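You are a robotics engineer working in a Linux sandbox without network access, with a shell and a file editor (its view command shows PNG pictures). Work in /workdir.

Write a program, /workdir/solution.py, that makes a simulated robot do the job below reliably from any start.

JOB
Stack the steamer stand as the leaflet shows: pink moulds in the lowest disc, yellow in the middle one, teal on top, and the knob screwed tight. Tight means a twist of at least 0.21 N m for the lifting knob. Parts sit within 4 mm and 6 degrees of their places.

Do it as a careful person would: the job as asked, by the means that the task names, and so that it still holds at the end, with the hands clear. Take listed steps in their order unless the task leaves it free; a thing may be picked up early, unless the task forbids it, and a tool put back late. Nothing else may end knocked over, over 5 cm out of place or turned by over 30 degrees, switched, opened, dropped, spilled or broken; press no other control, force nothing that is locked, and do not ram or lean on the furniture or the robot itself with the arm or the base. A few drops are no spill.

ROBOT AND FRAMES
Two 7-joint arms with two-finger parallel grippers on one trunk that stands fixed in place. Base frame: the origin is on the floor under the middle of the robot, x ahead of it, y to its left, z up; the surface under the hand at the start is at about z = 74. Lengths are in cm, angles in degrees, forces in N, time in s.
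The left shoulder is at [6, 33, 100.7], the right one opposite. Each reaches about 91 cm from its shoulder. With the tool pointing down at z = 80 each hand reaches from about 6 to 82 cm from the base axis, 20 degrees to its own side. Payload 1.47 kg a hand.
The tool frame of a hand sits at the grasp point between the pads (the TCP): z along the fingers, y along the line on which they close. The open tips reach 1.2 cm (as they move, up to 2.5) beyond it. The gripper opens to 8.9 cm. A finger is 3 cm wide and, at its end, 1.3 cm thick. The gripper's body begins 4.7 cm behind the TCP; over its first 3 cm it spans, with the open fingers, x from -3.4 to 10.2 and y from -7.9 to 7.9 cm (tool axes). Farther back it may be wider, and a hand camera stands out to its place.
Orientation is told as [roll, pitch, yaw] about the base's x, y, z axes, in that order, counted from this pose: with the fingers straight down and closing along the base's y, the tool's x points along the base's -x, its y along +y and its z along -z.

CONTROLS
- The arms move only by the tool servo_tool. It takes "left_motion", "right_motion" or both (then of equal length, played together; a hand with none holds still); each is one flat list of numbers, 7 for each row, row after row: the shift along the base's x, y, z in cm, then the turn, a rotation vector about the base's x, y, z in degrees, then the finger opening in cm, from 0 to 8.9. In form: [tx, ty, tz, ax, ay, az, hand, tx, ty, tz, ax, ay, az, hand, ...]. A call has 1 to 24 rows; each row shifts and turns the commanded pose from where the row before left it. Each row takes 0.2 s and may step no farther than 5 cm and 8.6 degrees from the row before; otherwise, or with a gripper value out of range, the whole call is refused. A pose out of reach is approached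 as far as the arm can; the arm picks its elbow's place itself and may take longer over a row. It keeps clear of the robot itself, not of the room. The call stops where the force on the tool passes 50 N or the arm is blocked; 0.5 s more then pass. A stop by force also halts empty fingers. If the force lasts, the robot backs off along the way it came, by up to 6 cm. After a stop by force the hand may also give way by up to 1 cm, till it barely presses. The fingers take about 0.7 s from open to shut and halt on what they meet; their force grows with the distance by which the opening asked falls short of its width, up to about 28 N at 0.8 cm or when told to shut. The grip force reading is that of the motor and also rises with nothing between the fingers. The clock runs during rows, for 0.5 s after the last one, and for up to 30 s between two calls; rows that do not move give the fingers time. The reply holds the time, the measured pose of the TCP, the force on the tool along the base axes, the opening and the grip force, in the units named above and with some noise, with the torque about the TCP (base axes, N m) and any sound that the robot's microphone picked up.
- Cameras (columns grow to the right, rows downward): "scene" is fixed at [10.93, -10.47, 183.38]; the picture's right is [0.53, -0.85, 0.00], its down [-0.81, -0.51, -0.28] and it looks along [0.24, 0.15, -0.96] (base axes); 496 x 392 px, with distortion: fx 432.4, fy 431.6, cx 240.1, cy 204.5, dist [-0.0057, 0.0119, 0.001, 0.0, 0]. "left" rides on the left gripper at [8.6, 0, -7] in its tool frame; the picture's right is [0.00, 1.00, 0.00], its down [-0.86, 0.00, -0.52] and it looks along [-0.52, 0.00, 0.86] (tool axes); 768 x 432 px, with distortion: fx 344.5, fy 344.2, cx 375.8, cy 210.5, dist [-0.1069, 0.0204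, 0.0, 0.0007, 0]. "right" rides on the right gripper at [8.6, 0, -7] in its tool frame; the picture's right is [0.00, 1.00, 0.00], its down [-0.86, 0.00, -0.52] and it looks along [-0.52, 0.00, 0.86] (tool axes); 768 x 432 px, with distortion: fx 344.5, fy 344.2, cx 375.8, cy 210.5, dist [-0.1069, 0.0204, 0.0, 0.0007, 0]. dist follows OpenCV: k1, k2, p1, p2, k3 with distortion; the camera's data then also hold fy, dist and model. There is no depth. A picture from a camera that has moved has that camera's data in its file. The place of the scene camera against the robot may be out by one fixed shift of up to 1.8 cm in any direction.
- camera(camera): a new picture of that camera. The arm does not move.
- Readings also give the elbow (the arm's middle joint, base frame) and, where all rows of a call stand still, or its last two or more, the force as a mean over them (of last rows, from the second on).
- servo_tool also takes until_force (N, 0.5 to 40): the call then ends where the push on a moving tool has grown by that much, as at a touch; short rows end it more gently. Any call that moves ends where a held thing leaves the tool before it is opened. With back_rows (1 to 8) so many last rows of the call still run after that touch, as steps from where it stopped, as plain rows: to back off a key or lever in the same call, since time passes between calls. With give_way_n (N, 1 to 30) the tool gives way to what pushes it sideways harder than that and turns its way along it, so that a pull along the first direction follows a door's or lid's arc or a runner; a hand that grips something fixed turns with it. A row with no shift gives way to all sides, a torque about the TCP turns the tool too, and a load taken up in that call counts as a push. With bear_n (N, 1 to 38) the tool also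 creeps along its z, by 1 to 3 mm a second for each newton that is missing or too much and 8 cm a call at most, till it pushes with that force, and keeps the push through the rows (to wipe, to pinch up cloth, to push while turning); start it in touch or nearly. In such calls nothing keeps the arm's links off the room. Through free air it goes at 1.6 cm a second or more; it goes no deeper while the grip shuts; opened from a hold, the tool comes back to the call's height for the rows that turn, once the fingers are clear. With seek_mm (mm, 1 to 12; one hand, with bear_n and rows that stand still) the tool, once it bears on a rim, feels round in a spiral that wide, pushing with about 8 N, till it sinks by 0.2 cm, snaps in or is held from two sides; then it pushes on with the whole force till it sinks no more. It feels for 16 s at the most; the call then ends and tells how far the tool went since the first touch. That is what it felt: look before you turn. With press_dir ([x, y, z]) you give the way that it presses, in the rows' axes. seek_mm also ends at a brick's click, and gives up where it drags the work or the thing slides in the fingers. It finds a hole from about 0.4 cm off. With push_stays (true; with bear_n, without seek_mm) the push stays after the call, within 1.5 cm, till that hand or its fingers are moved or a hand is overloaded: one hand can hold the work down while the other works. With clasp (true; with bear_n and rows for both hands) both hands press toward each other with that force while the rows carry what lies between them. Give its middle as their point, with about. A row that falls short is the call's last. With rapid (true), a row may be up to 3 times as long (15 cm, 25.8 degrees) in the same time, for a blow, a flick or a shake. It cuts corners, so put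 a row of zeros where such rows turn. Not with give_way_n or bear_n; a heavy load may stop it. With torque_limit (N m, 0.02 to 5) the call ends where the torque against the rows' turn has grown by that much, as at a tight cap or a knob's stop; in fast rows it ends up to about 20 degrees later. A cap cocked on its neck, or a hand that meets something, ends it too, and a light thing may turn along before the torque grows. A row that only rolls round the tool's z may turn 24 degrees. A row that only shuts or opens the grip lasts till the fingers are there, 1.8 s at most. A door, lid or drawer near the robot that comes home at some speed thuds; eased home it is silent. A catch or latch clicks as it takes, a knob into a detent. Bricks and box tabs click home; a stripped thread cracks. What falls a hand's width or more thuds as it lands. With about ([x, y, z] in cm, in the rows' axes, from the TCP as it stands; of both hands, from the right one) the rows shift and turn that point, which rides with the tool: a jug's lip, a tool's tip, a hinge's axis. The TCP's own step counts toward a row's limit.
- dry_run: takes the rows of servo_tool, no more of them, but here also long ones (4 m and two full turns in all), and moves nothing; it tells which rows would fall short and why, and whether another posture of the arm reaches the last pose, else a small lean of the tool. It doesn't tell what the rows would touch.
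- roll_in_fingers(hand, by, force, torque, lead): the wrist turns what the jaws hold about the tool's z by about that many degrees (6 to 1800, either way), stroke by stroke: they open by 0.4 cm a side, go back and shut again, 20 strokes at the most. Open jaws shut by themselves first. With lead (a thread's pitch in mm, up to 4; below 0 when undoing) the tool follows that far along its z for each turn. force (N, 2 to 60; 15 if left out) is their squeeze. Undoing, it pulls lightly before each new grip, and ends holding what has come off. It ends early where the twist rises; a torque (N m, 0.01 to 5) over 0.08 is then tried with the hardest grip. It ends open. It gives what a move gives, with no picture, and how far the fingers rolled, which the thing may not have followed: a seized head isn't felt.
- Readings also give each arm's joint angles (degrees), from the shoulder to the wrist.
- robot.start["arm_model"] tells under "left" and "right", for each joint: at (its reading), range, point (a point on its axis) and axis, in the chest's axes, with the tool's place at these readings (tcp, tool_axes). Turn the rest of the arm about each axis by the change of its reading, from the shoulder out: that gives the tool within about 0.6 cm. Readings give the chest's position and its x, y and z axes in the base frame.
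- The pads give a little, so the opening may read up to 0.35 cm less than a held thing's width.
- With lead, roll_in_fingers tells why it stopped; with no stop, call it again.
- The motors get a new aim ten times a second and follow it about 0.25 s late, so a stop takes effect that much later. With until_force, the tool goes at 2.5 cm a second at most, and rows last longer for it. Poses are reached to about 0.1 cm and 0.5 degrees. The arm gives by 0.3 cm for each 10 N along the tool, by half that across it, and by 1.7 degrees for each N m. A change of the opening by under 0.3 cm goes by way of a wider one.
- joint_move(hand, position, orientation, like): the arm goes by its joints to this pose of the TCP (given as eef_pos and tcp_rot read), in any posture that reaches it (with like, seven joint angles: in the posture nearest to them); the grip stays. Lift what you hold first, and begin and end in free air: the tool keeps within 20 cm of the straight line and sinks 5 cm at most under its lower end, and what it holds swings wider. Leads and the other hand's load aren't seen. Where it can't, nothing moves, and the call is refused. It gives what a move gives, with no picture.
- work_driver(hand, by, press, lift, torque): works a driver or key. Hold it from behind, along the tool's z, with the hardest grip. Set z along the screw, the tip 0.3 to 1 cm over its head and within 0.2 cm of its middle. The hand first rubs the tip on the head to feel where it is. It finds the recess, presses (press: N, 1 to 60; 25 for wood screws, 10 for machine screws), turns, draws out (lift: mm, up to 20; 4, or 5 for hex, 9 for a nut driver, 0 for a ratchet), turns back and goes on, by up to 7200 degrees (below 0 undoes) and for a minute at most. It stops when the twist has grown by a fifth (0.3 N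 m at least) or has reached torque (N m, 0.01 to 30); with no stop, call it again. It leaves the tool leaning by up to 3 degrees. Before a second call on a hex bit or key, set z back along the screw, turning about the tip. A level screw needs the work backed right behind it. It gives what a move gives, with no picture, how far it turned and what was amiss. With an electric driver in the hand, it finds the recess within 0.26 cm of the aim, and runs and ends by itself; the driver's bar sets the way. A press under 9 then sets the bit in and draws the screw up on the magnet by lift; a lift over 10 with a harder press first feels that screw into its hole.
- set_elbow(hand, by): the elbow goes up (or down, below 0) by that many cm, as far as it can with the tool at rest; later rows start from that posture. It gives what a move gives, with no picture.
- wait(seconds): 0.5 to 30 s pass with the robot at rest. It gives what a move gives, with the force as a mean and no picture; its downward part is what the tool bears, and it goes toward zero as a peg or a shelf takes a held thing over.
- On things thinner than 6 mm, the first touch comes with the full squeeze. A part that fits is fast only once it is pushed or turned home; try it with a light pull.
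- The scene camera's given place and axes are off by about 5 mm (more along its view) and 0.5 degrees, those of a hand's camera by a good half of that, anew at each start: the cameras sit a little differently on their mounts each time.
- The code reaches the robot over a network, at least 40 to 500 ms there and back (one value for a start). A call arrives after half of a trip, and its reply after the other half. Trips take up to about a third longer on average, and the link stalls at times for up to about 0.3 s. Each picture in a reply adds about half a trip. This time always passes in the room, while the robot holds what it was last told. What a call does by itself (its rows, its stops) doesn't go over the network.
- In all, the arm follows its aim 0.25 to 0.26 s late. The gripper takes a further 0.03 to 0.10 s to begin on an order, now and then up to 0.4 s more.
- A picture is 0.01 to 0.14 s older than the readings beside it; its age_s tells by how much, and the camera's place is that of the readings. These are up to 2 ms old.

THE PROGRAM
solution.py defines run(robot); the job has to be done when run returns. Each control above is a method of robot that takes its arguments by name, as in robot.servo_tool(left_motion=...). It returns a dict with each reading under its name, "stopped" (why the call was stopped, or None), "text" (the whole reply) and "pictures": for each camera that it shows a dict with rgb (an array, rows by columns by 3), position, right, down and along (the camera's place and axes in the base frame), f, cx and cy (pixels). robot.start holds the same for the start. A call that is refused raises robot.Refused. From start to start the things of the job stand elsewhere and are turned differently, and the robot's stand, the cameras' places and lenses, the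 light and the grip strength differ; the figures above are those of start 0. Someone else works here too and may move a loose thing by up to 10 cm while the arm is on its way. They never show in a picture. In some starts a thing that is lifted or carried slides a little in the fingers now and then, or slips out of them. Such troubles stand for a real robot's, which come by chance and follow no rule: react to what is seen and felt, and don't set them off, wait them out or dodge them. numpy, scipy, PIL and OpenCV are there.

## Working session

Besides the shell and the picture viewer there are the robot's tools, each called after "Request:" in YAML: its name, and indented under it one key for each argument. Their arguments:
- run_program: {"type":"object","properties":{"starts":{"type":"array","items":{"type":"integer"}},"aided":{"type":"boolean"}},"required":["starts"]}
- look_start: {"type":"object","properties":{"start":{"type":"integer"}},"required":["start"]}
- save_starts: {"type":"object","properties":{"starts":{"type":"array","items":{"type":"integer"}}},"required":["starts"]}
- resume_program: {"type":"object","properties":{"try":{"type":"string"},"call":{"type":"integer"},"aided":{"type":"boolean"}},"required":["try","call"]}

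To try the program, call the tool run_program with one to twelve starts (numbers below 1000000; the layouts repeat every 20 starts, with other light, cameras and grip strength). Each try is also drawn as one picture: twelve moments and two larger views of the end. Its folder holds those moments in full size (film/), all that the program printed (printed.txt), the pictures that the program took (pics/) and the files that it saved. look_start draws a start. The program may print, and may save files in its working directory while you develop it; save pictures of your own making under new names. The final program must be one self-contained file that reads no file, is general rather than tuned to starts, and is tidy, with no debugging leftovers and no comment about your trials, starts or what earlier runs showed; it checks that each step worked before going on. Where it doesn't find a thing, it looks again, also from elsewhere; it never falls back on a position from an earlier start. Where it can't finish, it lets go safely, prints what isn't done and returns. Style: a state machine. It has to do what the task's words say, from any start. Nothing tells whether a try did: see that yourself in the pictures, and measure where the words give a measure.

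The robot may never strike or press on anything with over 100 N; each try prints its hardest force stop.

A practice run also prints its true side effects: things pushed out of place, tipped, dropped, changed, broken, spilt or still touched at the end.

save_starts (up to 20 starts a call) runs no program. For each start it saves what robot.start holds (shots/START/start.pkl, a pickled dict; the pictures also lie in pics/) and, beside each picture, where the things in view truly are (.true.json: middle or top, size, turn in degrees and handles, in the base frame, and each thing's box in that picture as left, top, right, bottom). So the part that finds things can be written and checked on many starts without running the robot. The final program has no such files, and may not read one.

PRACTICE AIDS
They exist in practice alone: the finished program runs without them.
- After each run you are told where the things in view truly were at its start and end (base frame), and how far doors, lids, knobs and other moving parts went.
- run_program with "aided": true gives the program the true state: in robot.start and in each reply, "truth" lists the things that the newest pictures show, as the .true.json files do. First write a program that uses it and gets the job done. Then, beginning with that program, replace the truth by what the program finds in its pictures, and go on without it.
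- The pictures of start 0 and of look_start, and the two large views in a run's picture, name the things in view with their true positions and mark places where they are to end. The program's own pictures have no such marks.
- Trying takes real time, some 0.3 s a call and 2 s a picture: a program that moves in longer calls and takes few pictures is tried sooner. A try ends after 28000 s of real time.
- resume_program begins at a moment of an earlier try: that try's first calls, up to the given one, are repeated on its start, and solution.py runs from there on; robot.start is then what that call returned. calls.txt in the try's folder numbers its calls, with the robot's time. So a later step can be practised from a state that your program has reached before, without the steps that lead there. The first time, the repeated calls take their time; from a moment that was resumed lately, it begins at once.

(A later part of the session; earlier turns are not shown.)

```bash
cd /workdir; wc -l dev/*.py; cat dev/build.sh; cat dev/x4.py; cat dev/mkres.py
```

```text
    10 dev/a.py
    10 dev/a1.py
    12 dev/a2.py
    19 dev/a3.py
    62 dev/b.py
    20 dev/b2.py
    20 dev/c.py
    61 dev/d.py
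    99 dev/debug.py
    31 dev/dig.py
    14 dev/e1.py
    15 dev/e2.py
    12 dev/e3.py
    20 dev/e4.py
    18 dev/e5.py
     4 dev/ed.py
    32 dev/env.py
   369 dev/find.py
   222 dev/find_old.py
   149 dev/geom.py
    17 dev/head.py
    43 dev/lib0.py
    39 dev/mkres.py
   262 dev/motion.py
   219 dev/plan.py
  1488 dev/sol_008.py
  1597 dev/sol_016.py
  1901 dev/sol_026.py
    15 dev/t1.py
    18 dev/t10.py
    15 dev/t11.py
    39 dev/t12.py
    16 dev/t13.py
    21 dev/t14.py
     6 dev/t15.py
    11 dev/t16.py
     5 dev/t1b.py
    15 dev/t2.py
    20 dev/t3.py
    24 dev/t4.py
    17 dev/t5.py
    21 dev/t6.py
    14 dev/t7.py
    12 dev/t8.py
     7 dev/t9.py
   604 dev/task.py
    20 dev/thr.py
    10 dev/u.py
    35 dev/vis0.py
   204 dev/vision.py
    14 dev/x1.py
    11 dev/x2.py
    30 dev/x3.py
    12 dev/x4.py
    46 dev/x5.py
  8027 total
#!/bin/bash
cd /workdir/dev
python3 - "$1" <<'P'
import sys
parts=[open(f+'.py').read().strip('\n') for f in ['head','geom','vision','find','motion','plan','task']]
s=parts[0]+'\n\n'+'\n\n\n'.join(parts[1:])+'\n'
if sys.argv[1]=='debug': s+=open('debug.py').read()
open('/workdir/solution.py','w').write(s)
P
cd /workdir && python3 -c "import solution" && wc -l solution.py
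class _Stop(Exception): pass
def run(robot):
    j = _resume(robot); j.arm = j.arms[ARM]; kind = j.stack.needs()
    j.note_parts(j.arm.look())
    plan = Job.plan
    def p(self):
        if self.stack.needs() != kind: raise _Stop
        return plan(self)
    Job.plan = p
    try: j.run(State.PLAN)
    except _Stop: j.clear()
ARM = 1
# usage: python3 dev/mkres.py model.pkl experiment.py   -> solution.py (debug build + resume harness)
import sys,subprocess,pickle,base64
subprocess.run(['/workdir/dev/build.sh','debug'])
m=pickle.load(open(sys.argv[1],'rb'))
s0=pickle.load(open('/workdir/shots/0/start.pkl','rb'))
m['arm_model']=s0['arm_model']
import numpy as np,os
if 'flats' not in m:
    sys.path.insert(0,'/workdir/dev'); import env as E
    run=os.environ.get('SURVEY',sys.argv[1].split('/')[1]); d='/workdir/runs/'+run
    m0=pickle.load(open(sorted(E.glob.glob(d+'/model_*.pkl'))[0],'rb')); M=E.load(d+'/meta.pkl')
    V=[E.runview(run,i) for i,x in enumerate(M) if x['time']<=m0['time']]
    for v in V: v.remount(m0['mounts'][v.meta['hand']=='right'])
    m['flats']=[(p.round(1),2.65) for p in E.flat_places(V,np.array([m0['stack']['centre']]+[p[1][:2,3] for p in m0['parts']]))]
    print('flats',len(m['flats']))
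    pickle.dump(m,open(sys.argv[1],'wb'))
def plain(o):
    if isinstance(o,np.ndarray): return 'np.array(%r)'%o.tolist()
    if isinstance(o,dict): return '{'+','.join('%r:%s'%(k,plain(v)) for k,v in o.items())+'}'
    if isinstance(o,list): return '['+','.join(map(plain,o))+']'
    if isinstance(o,tuple): return '('+''.join(plain(x)+',' for x in o)+')'
    if isinstance(o,np.generic): return repr(o.item())
    return repr(o)
s=open('/workdir/solution.py').read()+'\n_M='+plain(m)+'''
def _resume(robot):
    class R:
        def __getattr__(self, k): return getattr(robot, k)
        def roll_in_fingers(self, **k):
            r = robot.roll_in_fingers(**k); print("   roll", " | ".join(l for l in r["text"].split("\\n") if not l.startswith(("chest", "truth", "left_" if k["hand"] == "right" else "right_")))); return r
    r = R(); st = dict(robot.wait(seconds=0.5)); st["arm_model"] = _M["arm_model"]
    st["pictures"] = {n: robot.camera(camera=n)["pictures"][n] for n in ("left", "right")}
    _META.extend([None, None])
    r.start = st; j = Job(r); _JOB[0] = j; j.uncalibrated = []; j.begun = True
    j.parts = [Part(*p) for p in _M["parts"]]; j.flats = _M["flats"]; j.leaflet = _M["leaflet"]
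    j.stack = Stack(np.eye(4)); j.stack.__dict__.update(_M["stack"])
    for a, m in zip(j.arms, _M["mounts"]): a.mount = m; a.opening = min(float(a.read("opening")), 8.9)
    return j
'''+open(sys.argv[2]).read()
open('/workdir/solution.py','w').write(s)
```

```bash
cd /workdir; cat dev/head.py dev/geom.py dev/motion.py
```

```text
"""Stack the steamer stand: moulds, sleeves and discs tier by tier, then screw on the knob.

Lengths are in cm, angles in degrees, forces in N. A pose is a 4 x 4 matrix; a part's frame has
its origin in the middle of its foot and its z along its axis.
"""
import contextlib
import itertools
import math
from collections import namedtuple
from dataclasses import dataclass, replace
from enum import Enum, auto

import cv2
import numpy as np
from scipy.optimize import least_squares, linear_sum_assignment
from scipy.spatial.transform import Rotation

# ---------------------------------------------------------------- poses

UP = np.array([0.0, 0.0, 1.0])


def turn(vector):
    return Rotation.from_rotvec(vector, degrees=True).as_matrix()


def pose_at(position, rotation=np.eye(3)):
    pose = np.eye(4)
    pose[:3, :3], pose[:3, 3] = rotation, position
    return pose


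def spun(angle):
    """A pose that only turns about z."""
    return pose_at((0.0, 0.0, 0.0), turn(angle * UP))


def carry(pose, points):
    return np.asarray(points, float) @ pose[:3, :3].T + pose[:3, 3]


def nudged(pose, step):
    """The pose shifted by step[:3] and turned about its own origin by step[3:]."""
    return pose_at(pose[:3, 3] + step[:3], turn(step[3:]) @ pose[:3, :3])


def heading(angle):
    return np.array([math.cos(math.radians(angle)), math.sin(math.radians(angle)), 0.0])


def bearing(vector):
    return math.degrees(math.atan2(vector[1], vector[0]))


def wrap(angle, period=360.0):
    return (angle + period / 2) % period - period / 2


def tilt_of(pose):
    return math.degrees(math.acos(np.clip(pose[2, 2], -1, 1)))


def apart(a, b):
    """Distance on the table between two points."""
    return math.hypot(a[0] - b[0], a[1] - b[1])


# ---------------------------------------------------------------- the parts and the gripper

TABLE_Z = 74.0
TRAY_FLOOR, TRAY_RIM = 0.4, 1.2
PLATE_R, PLATE_H = 8.25, 0.3
HOLE_RING, HOLE_R = 5.1, 2.13
HUB_R, HUB_H = 1.65, 1.6
SLEEVE_H = 3.0
MOULD_R, MOULD_H, MOULD_FOOT = 2.65, 3.2, 1.2
KNOB_R, KNOB_H = 1.55, 3.15
LEG_H = 2.0
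TIER_H = HUB_H + SLEEVE_H
ROD_R, ROD_H, THREAD_H, BORE_R = 0.35, 11.9, 1.3, 0.43
PLATE_Z = TABLE_Z + LEG_H
ROD_TOP = PLATE_Z + ROD_H
LEAFLET_WIDTH, LEAFLET_DEPTH, LEAFLET_H = 42.0, 14.7, 26.3
TABLE_BEFORE_LEAFLET, TABLE_BESIDE_LEAFLET = 40.0, 60.0

# Which half of a circle shows as an edge when it is seen from above; from below it is the other half.
FAR, NEAR, ROUND = -1, 1, 0
Arc = namedtuple("Arc", "r z side x y", defaults=(0.0, 0.0))
Drum = namedtuple("Drum", "r z0 z1 x y", defaults=(0.0, 0.0))
Shape = namedtuple("Shape", "arcs walls solids")

MOULD = Shape([Arc(2.63, 3.2, FAR), Arc(2.5, 2.52, FAR), Arc(2.56, 3.11, NEAR), Arc(2.55, 1.24, NEAR)],
              [], [Drum(2.55, 1.25, 2.5), Drum(1.9, 0.0, 1.25)])
SLEEVE = Shape([Arc(1.64, 3.0, ROUND), Arc(1.63, 0.08, NEAR), Arc(BORE_R, 2.91, FAR)],
               [Drum(1.65, 0.2, 2.8)], [Drum(1.65, 0.0, 2.85)])
KNOB = Shape([Arc(1.49, 2.85, FAR), Arc(1.53, 1.7, NEAR), Arc(0.97, 0.0, NEAR)],
             [Drum(1.53, 1.8, 2.7), Drum(0.95, 0.2, 1.6)], [Drum(1.52, 1.7, 2.8)])

FALLEN_MOULD = Shape([Arc(2.62, 3.19, ROUND), Arc(2.52, 1.21, ROUND), Arc(1.7, 0.02, ROUND)],
                     [Drum(2.57, 1.4, 3.0)], [Drum(2.57, 1.2, 3.2), Drum(1.8, 0.0, 1.2)])
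FALLEN_SLEEVE = Shape([Arc(1.63, 2.97, FAR), Arc(1.63, 0.03, NEAR)],
                      [Drum(1.65, 0.2, 2.8), Drum(1.65, 0.35, 2.8)], [Drum(1.65, 0.0, 3.0)])
FALLEN_KNOB = Shape([Arc(1.49, 2.85, FAR), Arc(1.53, 1.7, NEAR), Arc(0.97, 0.0, NEAR)],
                    KNOB.walls, [Drum(1.52, 1.7, 2.8), Drum(1.0, 0.0, 3.15)])


def hole_place(hole):
    """Where a mould's foot is when it sits in one of the four holes, in the plate's frame."""
    return HOLE_RING * heading(90 * hole) + (PLATE_H - MOULD_FOOT) * UP


def shifted(shape, by):
    x, y, z = by
    drums = [[Drum(d.r, d.z0 + z, d.z1 + z, x, y) for d in group] for group in (shape.walls, shape.solids)]
    return Shape([Arc(a.r, a.z + z, a.side, x, y) for a in shape.arcs], *drums)


def plate_shape(filled=(), sleeve=False, rod=0.0):
    """A plate with moulds in the filled holes, perhaps a sleeve on its hub, and a rod up to the given height."""
    arcs = [Arc(PLATE_R, PLATE_H, FAR), Arc(PLATE_R, 0.0, NEAR), Arc(HUB_R, PLATE_H, NEAR)]
    shape = Shape(arcs, [], [Drum(PLATE_R, 0.0, PLATE_H), Drum(HUB_R, PLATE_H, HUB_H)])
    extras = [shifted(MOULD, hole_place(hole)) for hole in filled]
    for hole in range(4):
        arcs += [Arc(0.25, PLATE_H, ROUND, *(r * heading(90 * hole + 45))[:2]) for r in (3.6, 5.4, 7.2)]
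        if hole not in filled:
            arcs.append(Arc(HOLE_R, PLATE_H, ROUND, *hole_place(hole)[:2]))
    if sleeve:
        extras.append(shifted(SLEEVE._replace(arcs=SLEEVE.arcs[:1]), HUB_H * UP))
    else:
        arcs.append(Arc(HUB_R, HUB_H, ROUND))
    if rod:
        foot = TIER_H if sleeve else HUB_H
        extras.append(Shape([], [Drum(ROD_R, foot + 0.3, rod - THREAD_H)], [Drum(ROD_R + 0.15, foot - 0.1, rod)]))
    else:
        arcs.append(Arc(BORE_R, HUB_H, ROUND))
    return Shape(*(sum(groups, []) for groups in zip(shape, *extras)))


DISC = plate_shape()
COLOURS = ("pink", "yellow", "teal")

# The shape upright and fallen, the size, and the tilts at which the part may come to rest after a fall.
Kind = namedtuple("Kind", "shape fallen radius height rests")
KINDS = {"sleeve": Kind(SLEEVE, FALLEN_SLEEVE, HUB_R, SLEEVE_H, (90,)),
         "knob": Kind(KNOB, FALLEN_KNOB, KNOB_R, KNOB_H, (72, 90, 165)),
         "disc": Kind(DISC, DISC, PLATE_R, HUB_H, ()),
         **{colour: Kind(MOULD, FALLEN_MOULD, MOULD_R, MOULD_H, (25, 58, 90, 180)) for colour in COLOURS}}

WIDE_OPEN = 8.9


def tip_reach(opening):
    """How far the finger tips stand out beyond the TCP."""
    return float(np.interp(opening, [0.0, 3.3, 5.3, 6.5, 8.9], [2.45, 2.46, 2.21, 2.0, 1.21]))


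def finger_boxes(opening):
    """The fingers and their knuckles as (low corner, high corner) in the tool frame."""
    tip, y = tip_reach(opening), opening / 2
    one = [((-1.55, y, tip - 6.0), (1.55, y + 1.0, tip)),
           ((-1.3, y, tip - 6.0), (1.3, y + 1.7, tip - 1.0)),
           ((-1.75, y + 0.3, tip - 9.0), (1.75, y + 2.7, tip - 4.1))]
    other = [((lo[0], -hi[1], lo[2]), (hi[0], -lo[1], hi[2])) for lo, hi in one]
    return [(np.array(lo), np.array(hi)) for lo, hi in one + other]


# ---------------------------------------------------------------- the arms
#
# An aim is x, y, z, roll, pitch, yaw of a tool. Its yaw runs on beyond a full turn, so that it
# also tells which way round the wrist has to go.

TOOL_DOWN = np.diag([-1.0, 1.0, -1.0])
RAISE = np.array([0.0, 0.0, 1.0, 0.0, 0.0, 0.0])
ROW_SHIFT, ROW_TURN, MOVING_ROWS = 4.5, 8.3, 23
UPPER_ARM, FOREARM, FOREARM_KINK = 29.8, 35.1, 12.7
WRIST_BACK, WRIST_ASIDE, WRIST_R = 24.7, 7.6, 7.0
MAX_STRETCH, MAX_WINDING, MAX_SHOULDER = 64.3, 165.0, 135.0
UPRIGHT_WRIST = (46.0, 24.0)
PALM = 4.7
TRAVEL_Z = ROD_TOP + 6.0


def tool_pose(aim):
    return pose_at(aim[:3], Rotation.from_euler("xyz", aim[3:], degrees=True).as_matrix() @ TOOL_DOWN)


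def aim_of(pose):
    return np.r_[pose[:3, 3], Rotation.from_matrix(pose[:3, :3] @ TOOL_DOWN).as_euler("xyz", degrees=True)]


def holding_aim(grip, place, yaw):
    """The aim with this yaw that stands a part, whose pose in the tool is grip, upright on the place."""
    x, y, z = TOOL_DOWN @ grip[:3, 2]
    aim = np.r_[0.0, 0.0, 0.0, math.degrees(math.atan2(y, z)), -math.degrees(math.asin(x)), yaw]
    aim[:3] = place - carry(tool_pose(aim), grip[:3, 3])
    return aim


def backed(aim, distance):
    return aim - distance * np.r_[tool_pose(aim)[:3, 2], 0, 0, 0]


def raised_to(aim, z):
    return aim + RAISE * max(z - aim[2], 0)


def body_boxes(opening):
    """The gripper's body, its camera and the wrist as (low corner, high corner) in the tool frame."""
    half, knuckle = max(opening / 2 + 3.45, 5.3), tip_reach(opening) - 4.1
    return [((-3.4, -half, -7.7), (3.4, half, -PALM)), ((-5.2, -5.2, -30.0), (5.2, 5.2, -7.7)),
            ((3.4, -6.0, -7.7), (10.2, 6.0, -PALM)), ((3.4, -6.0, -13.0), (12.5, 6.0, -7.7)),
            ((-1.8, half - 2.0, -PALM), (1.8, half, knuckle)), ((-1.8, -half, -PALM), (1.8, 2.0 - half, knuckle))]


def clearance(aim, opening, obstacles, held=None):
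    """The gap between the hand with what it holds and the nearest obstacle point or the table."""
    tool = tool_pose(aim)
    body = np.array(body_boxes(opening))
    middles, halves = body.mean(1), (body[:, 1] - body[:, 0]) / 2
    gap = (carry(tool, middles)[:, 2] - halves @ np.abs(tool[2, :3])).min() - TABLE_Z - TRAY_RIM
    points = carry(np.linalg.inv(tool), obstacles[np.abs(obstacles - aim[:3]).max(1) < 28])
    boxes = np.vstack([body, finger_boxes(opening)])
    beyond = np.abs(points[:, None] - boxes.mean(1)) - (boxes[:, 1] - boxes[:, 0]) / 2
    gaps = np.linalg.norm(np.maximum(beyond, 0), axis=2) + np.minimum(beyond.max(2), 0)
    gap = gaps.min(initial=gap)
    if held:
        x, y, z = carry(np.linalg.inv(held.pose), points).T
        gap = np.maximum(np.hypot(x, y) - held.radius, np.maximum(-z, z - KINDS[held.kind].height)).min(initial=gap)
    return float(gap)


def eased(start, end, row_shift):
    """The aims after each row of a straight move that starts and ends gently."""
    change = end - start
    turned = np.linalg.norm(change[3:5]) + abs(change[5])
    need = max(np.linalg.norm(change[:3]) / row_shift, turned / ROW_TURN)
    for count in itertools.count(1):
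        rows = np.arange(count) + 0.5
        speeds = np.minimum(np.minimum(rows, count - rows) / 2.5, 1.0)
        if speeds.sum() >= need:
            break
    if count > MOVING_ROWS:
        return eased(start, start + change / 2, row_shift) + eased(start + change / 2, end, row_shift)
    return [[start + change * share for share in np.cumsum(speeds) / speeds.sum()]]


class Arm:
    """One arm with its gripper and camera. Every move tells whether it ran to its end."""

    def __init__(self, robot, name, side):
        self.robot, self.name, self.side = robot, name, side
        self.reply = robot.start
        self.shoulder = np.add(robot.start["chest position"], robot.start["arm_model"][name]["point"][1])
        self.opening, self.held, self.mount = WIDE_OPEN, None, np.zeros(6)
        self.failed_aims = []
        self.take_aim_from_readings()
        self.tool_in_camera = np.linalg.inv(told_pose(robot.start["pictures"][name])) @ tool_pose(self.aim)

    def read(self, what):
        return np.asarray(self.reply[f"{self.name}_{what}"], float)

    def winding(self, aim):
        """About the angle of the last joint at this aim."""
        return self.side * (aim[5] - bearing(aim[:3] - self.shoulder)) - 180.0

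    def wound(self, aim, near=0.0):
        """The same pose with the whole turns that bring the last joint nearest to the given angle."""
        return np.r_[aim[:5], aim[5] + 360 * self.side * round((near - self.winding(aim)) / 360)]

    def aim_at(self, position, winding, pitch=0.0):
        return np.r_[position, 0.0, pitch, bearing(np.subtract(position, self.shoulder)) + self.side * (winding + 180.0)]

    def stretch(self, aim):
        """How far the wrist would be from the shoulder."""
        along = tool_pose(aim)[:3, 2]
        back = self.shoulder - aim[:3] + WRIST_BACK * along
        return math.hypot(back @ along, np.linalg.norm(np.cross(back, along)) - WRIST_ASIDE)

    def wrist(self, aim):
        """Where the wrist joint would be, and how far it would be bent; below 0 the wrist would flip."""
        along = tool_pose(aim)[:3, 2]
        joint = behind = aim[:3] - WRIST_BACK * along
        for _ in range(3):
            length, left = np.linalg.norm(joint - self.shoulder), heading(bearing(joint - self.shoulder) + 90)
            dip = math.acos(np.clip((length ** 2 + FOREARM ** 2 - UPPER_ARM ** 2) / (2 * length * FOREARM), -1, 1))
            forearm = turn((math.degrees(dip) + FOREARM_KINK) * left) @ (joint - self.shoulder) / length
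            aside = (forearm @ along) * along - forearm
            joint = behind + WRIST_ASIDE * aside / max(np.linalg.norm(aside), 1e-6)
        return joint, along @ np.cross(left, forearm) + 0.5 * abs(along @ left)

    def room(self, aim, opening, obstacles, held=None):
        """The gap round the hand; for a leaning one also round the wrist, which must stay bent as well."""
        gap = clearance(aim, opening, obstacles, held)
        if np.abs(aim[3:5]).max() < 25:
            return gap
        joint, bend = self.wrist(aim)
        return min(np.linalg.norm(obstacles - joint, axis=1).min(initial=99) - WRIST_R, 15 * bend, gap)

    def strain(self, aim):
        """A cost for coming near the arm's limits or near an aim that has failed; infinite beyond the limits."""
        winding, stretch = abs(self.winding(aim)), self.stretch(aim)
        if winding > MAX_WINDING or stretch > MAX_STRETCH:
            return math.inf
        failures = sum(apart(aim, failed) < 2.5 and np.abs(aim - failed)[3:].max() < 20 for failed in self.failed_aims)
        return max(winding - 100, 0) / 40 + max(winding - 135, 0) / 10 + max(stretch - 60, 0) + 2 * failures

    def measured(self):
        return self.wound(np.r_[self.read("eef_pos"), self.read("tcp_rot")], self.read("joint angles")[6])

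    def take_aim_from_readings(self):
        self.aim = self.measured()

    def holds(self):
        return float(self.read("opening")) > self.opening + 0.2 and float(self.read("gripper_force")) > 2.5

    def play(self, aims, **options):
        rows, before = [], self.aim
        for aim in aims:
            turned = Rotation.from_matrix(tool_pose(aim)[:3, :3] @ tool_pose(before)[:3, :3].T)
            rows += [*(aim - before)[:3], *turned.as_rotvec(degrees=True), self.opening]
            before = aim
        self.reply = self.robot.servo_tool(**{f"{self.name}_motion": [float(v) for v in rows]}, **options)
        if self.reply["stopped"] or "approached as far as" in self.reply["text"]:
            self.take_aim_from_readings()
            return False
        self.aim = before
        return True

    def move(self, *waypoints, row_shift=ROW_SHIFT):
        calls, start = [[]], self.aim
        for end in waypoints:
            for leg in eased(start, end, row_shift) if np.abs(end - start).max() > 0.01 else []:
                if len(calls[-1]) + len(leg) > MOVING_ROWS:
                    calls.append([])
                calls[-1] += leg
            start = end
        return all(self.play(aims + aims[-1:]) for aims in calls if aims)

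    def feel(self, change, force, row_shift):
        """Move by the change, but stop at a touch."""
        count = min(max(math.ceil(np.linalg.norm(change[:3]) / row_shift), 1), MOVING_ROWS)
        aims = [self.aim + change * (row + 1) / count for row in range(count)]
        return self.play(aims + aims[-1:], until_force=force)

    def glide(self, goal, leg, force, row_shift, way=RAISE):
        """Come in to the goal from that way, but stop at a touch. Each leg takes up some of the hand's drift."""
        distance = (self.measured() - goal) @ way
        for left in np.linspace(distance, 0.0, max(math.ceil(distance / leg), 1) + 1)[1:]:
            error = goal + left * way - self.measured()
            if not self.feel(0.4 * error + 0.6 * (error @ way) * way, force, row_shift):
                return False
        return True

    def bear(self, force, seek_mm=0):
        """Creep down till the hand pushes with this force; with seek_mm, feel round for a hole as well."""
        options = {"seek_mm": seek_mm} if seek_mm else {}
        self.play([self.aim] * 6, bear_n=force, press_dir=[0, 0, -1], **options)
        self.take_aim_from_readings()

    def set_fingers(self, opening):
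        self.opening = opening
        self.play([self.aim])

    def roll(self, angle, torque, lead):
        """Screw what is between the fingers in; tells why that stopped early, if it did."""
        self.reply = self.robot.roll_in_fingers(hand=self.name, by=angle, force=15, torque=torque, lead=lead)
        self.take_aim_from_readings()
        return self.reply["stopped"]

    def raise_elbow(self, slack=18.0):
        """Bring an elbow that has swung aside by more than the slack back up."""
        aside = np.cross(UP, heading(bearing(self.aim[:3] - self.shoulder))) @ (self.read("elbow") - self.shoulder)
        if abs(aside) > slack:
            self.reply = self.robot.set_elbow(hand=self.name, by=20)
            self.take_aim_from_readings()

    def cramped(self):
        """Whether the shoulder has wound itself up to near its end."""
        return abs(self.read("joint angles")[0]) > MAX_SHOULDER

    def unwind(self, goal, obstacles):
        """Turn the shoulder toward the goal, near the place where the upper arm is upright and the hand stays put."""
        way = bearing(goal[:3] - self.shoulder)
        upright = self.shoulder + UPRIGHT_WRIST[0] * heading(way) + UPRIGHT_WRIST[1] * UP
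        aim = np.r_[upright + WRIST_BACK * tool_pose(goal)[:3, 2], goal[3:]]
        self.travel(aim, obstacles)
        for farther in (6, 0, 11, -5) if apart(self.aim, aim) < 6 and self.aim[2] > aim[2] - 3 else ():
            like = [-self.side * way, 2.0 * farther - 3, 0.0, 115.0 - 2 * farther, 0.0, 68.0, self.winding(aim)]
            with contextlib.suppress(self.robot.Refused):
                self.reply = self.robot.joint_move(hand=self.name, position=(aim[:3] + farther * heading(way)).tolist(),
                                                   orientation=wrap(aim[3:]).tolist(), like=like)
                self.take_aim_from_readings()
                return

    def way_up(self, aim, level, pull, lean):
        """From an aim up to a level, first pulled back toward the shoulder, and there leaning no more than so much."""
        back = aim - pull * np.r_[heading(bearing(aim[:3] - self.shoulder)), 0, 0, 0]
        top = raised_to(back, level)
        return [raised_to(back, min(level, aim[2] + 3))] * (pull > 0) + [top, np.r_[top[:4], np.clip(top[4], -lean, lean), top[5]]]

    def routes(self, goal):
        """Ways to the goal, the plainest first."""
        if apart(self.aim, goal) < 4 and abs(goal[5] - self.aim[5]) < 20:
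            yield [goal]
        leans = (90, 20) if max(abs(self.aim[4]), abs(goal[4])) > 25 else (90,)
        for level, first, last, lean in itertools.product((TRAVEL_Z, TRAVEL_Z + 5), (0, 18), (0, 18), leans):
            yield self.way_up(self.aim, level, first, lean) + self.way_up(goal, level, last, lean)[::-1] + [goal]

    def travel(self, goal, obstacles):
        """Go to the goal by the first route that is clear and within reach, or else by the clearest."""
        def room(aim):
            return min(self.room(aim, self.opening, obstacles, self.held), 5 * (MAX_STRETCH + 0.5 - self.stretch(aim)))

        wanted, best = min(2.5, room(self.aim) - 0.2, room(goal) - 0.2), (-math.inf, None)
        for route in self.routes(goal):
            least = min(room(aim) for start, end in zip([self.aim] + route, route)
                        for leg in eased(start, end, 3.0) for aim in leg)
            best = max(best, (least, route), key=lambda entry: entry[0])
            if least >= wanted:
                break
        if best[0] < min(wanted, 0.3) or not self.move(*best[1]):
            return False
        self.raise_elbow()
        return True

    def look(self):
        picture = self.robot.camera(camera=self.name)["pictures"][self.name]
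        return View(picture, told_pose(picture) @ self.tool_in_camera, float(self.read("opening")), self.mount)
```

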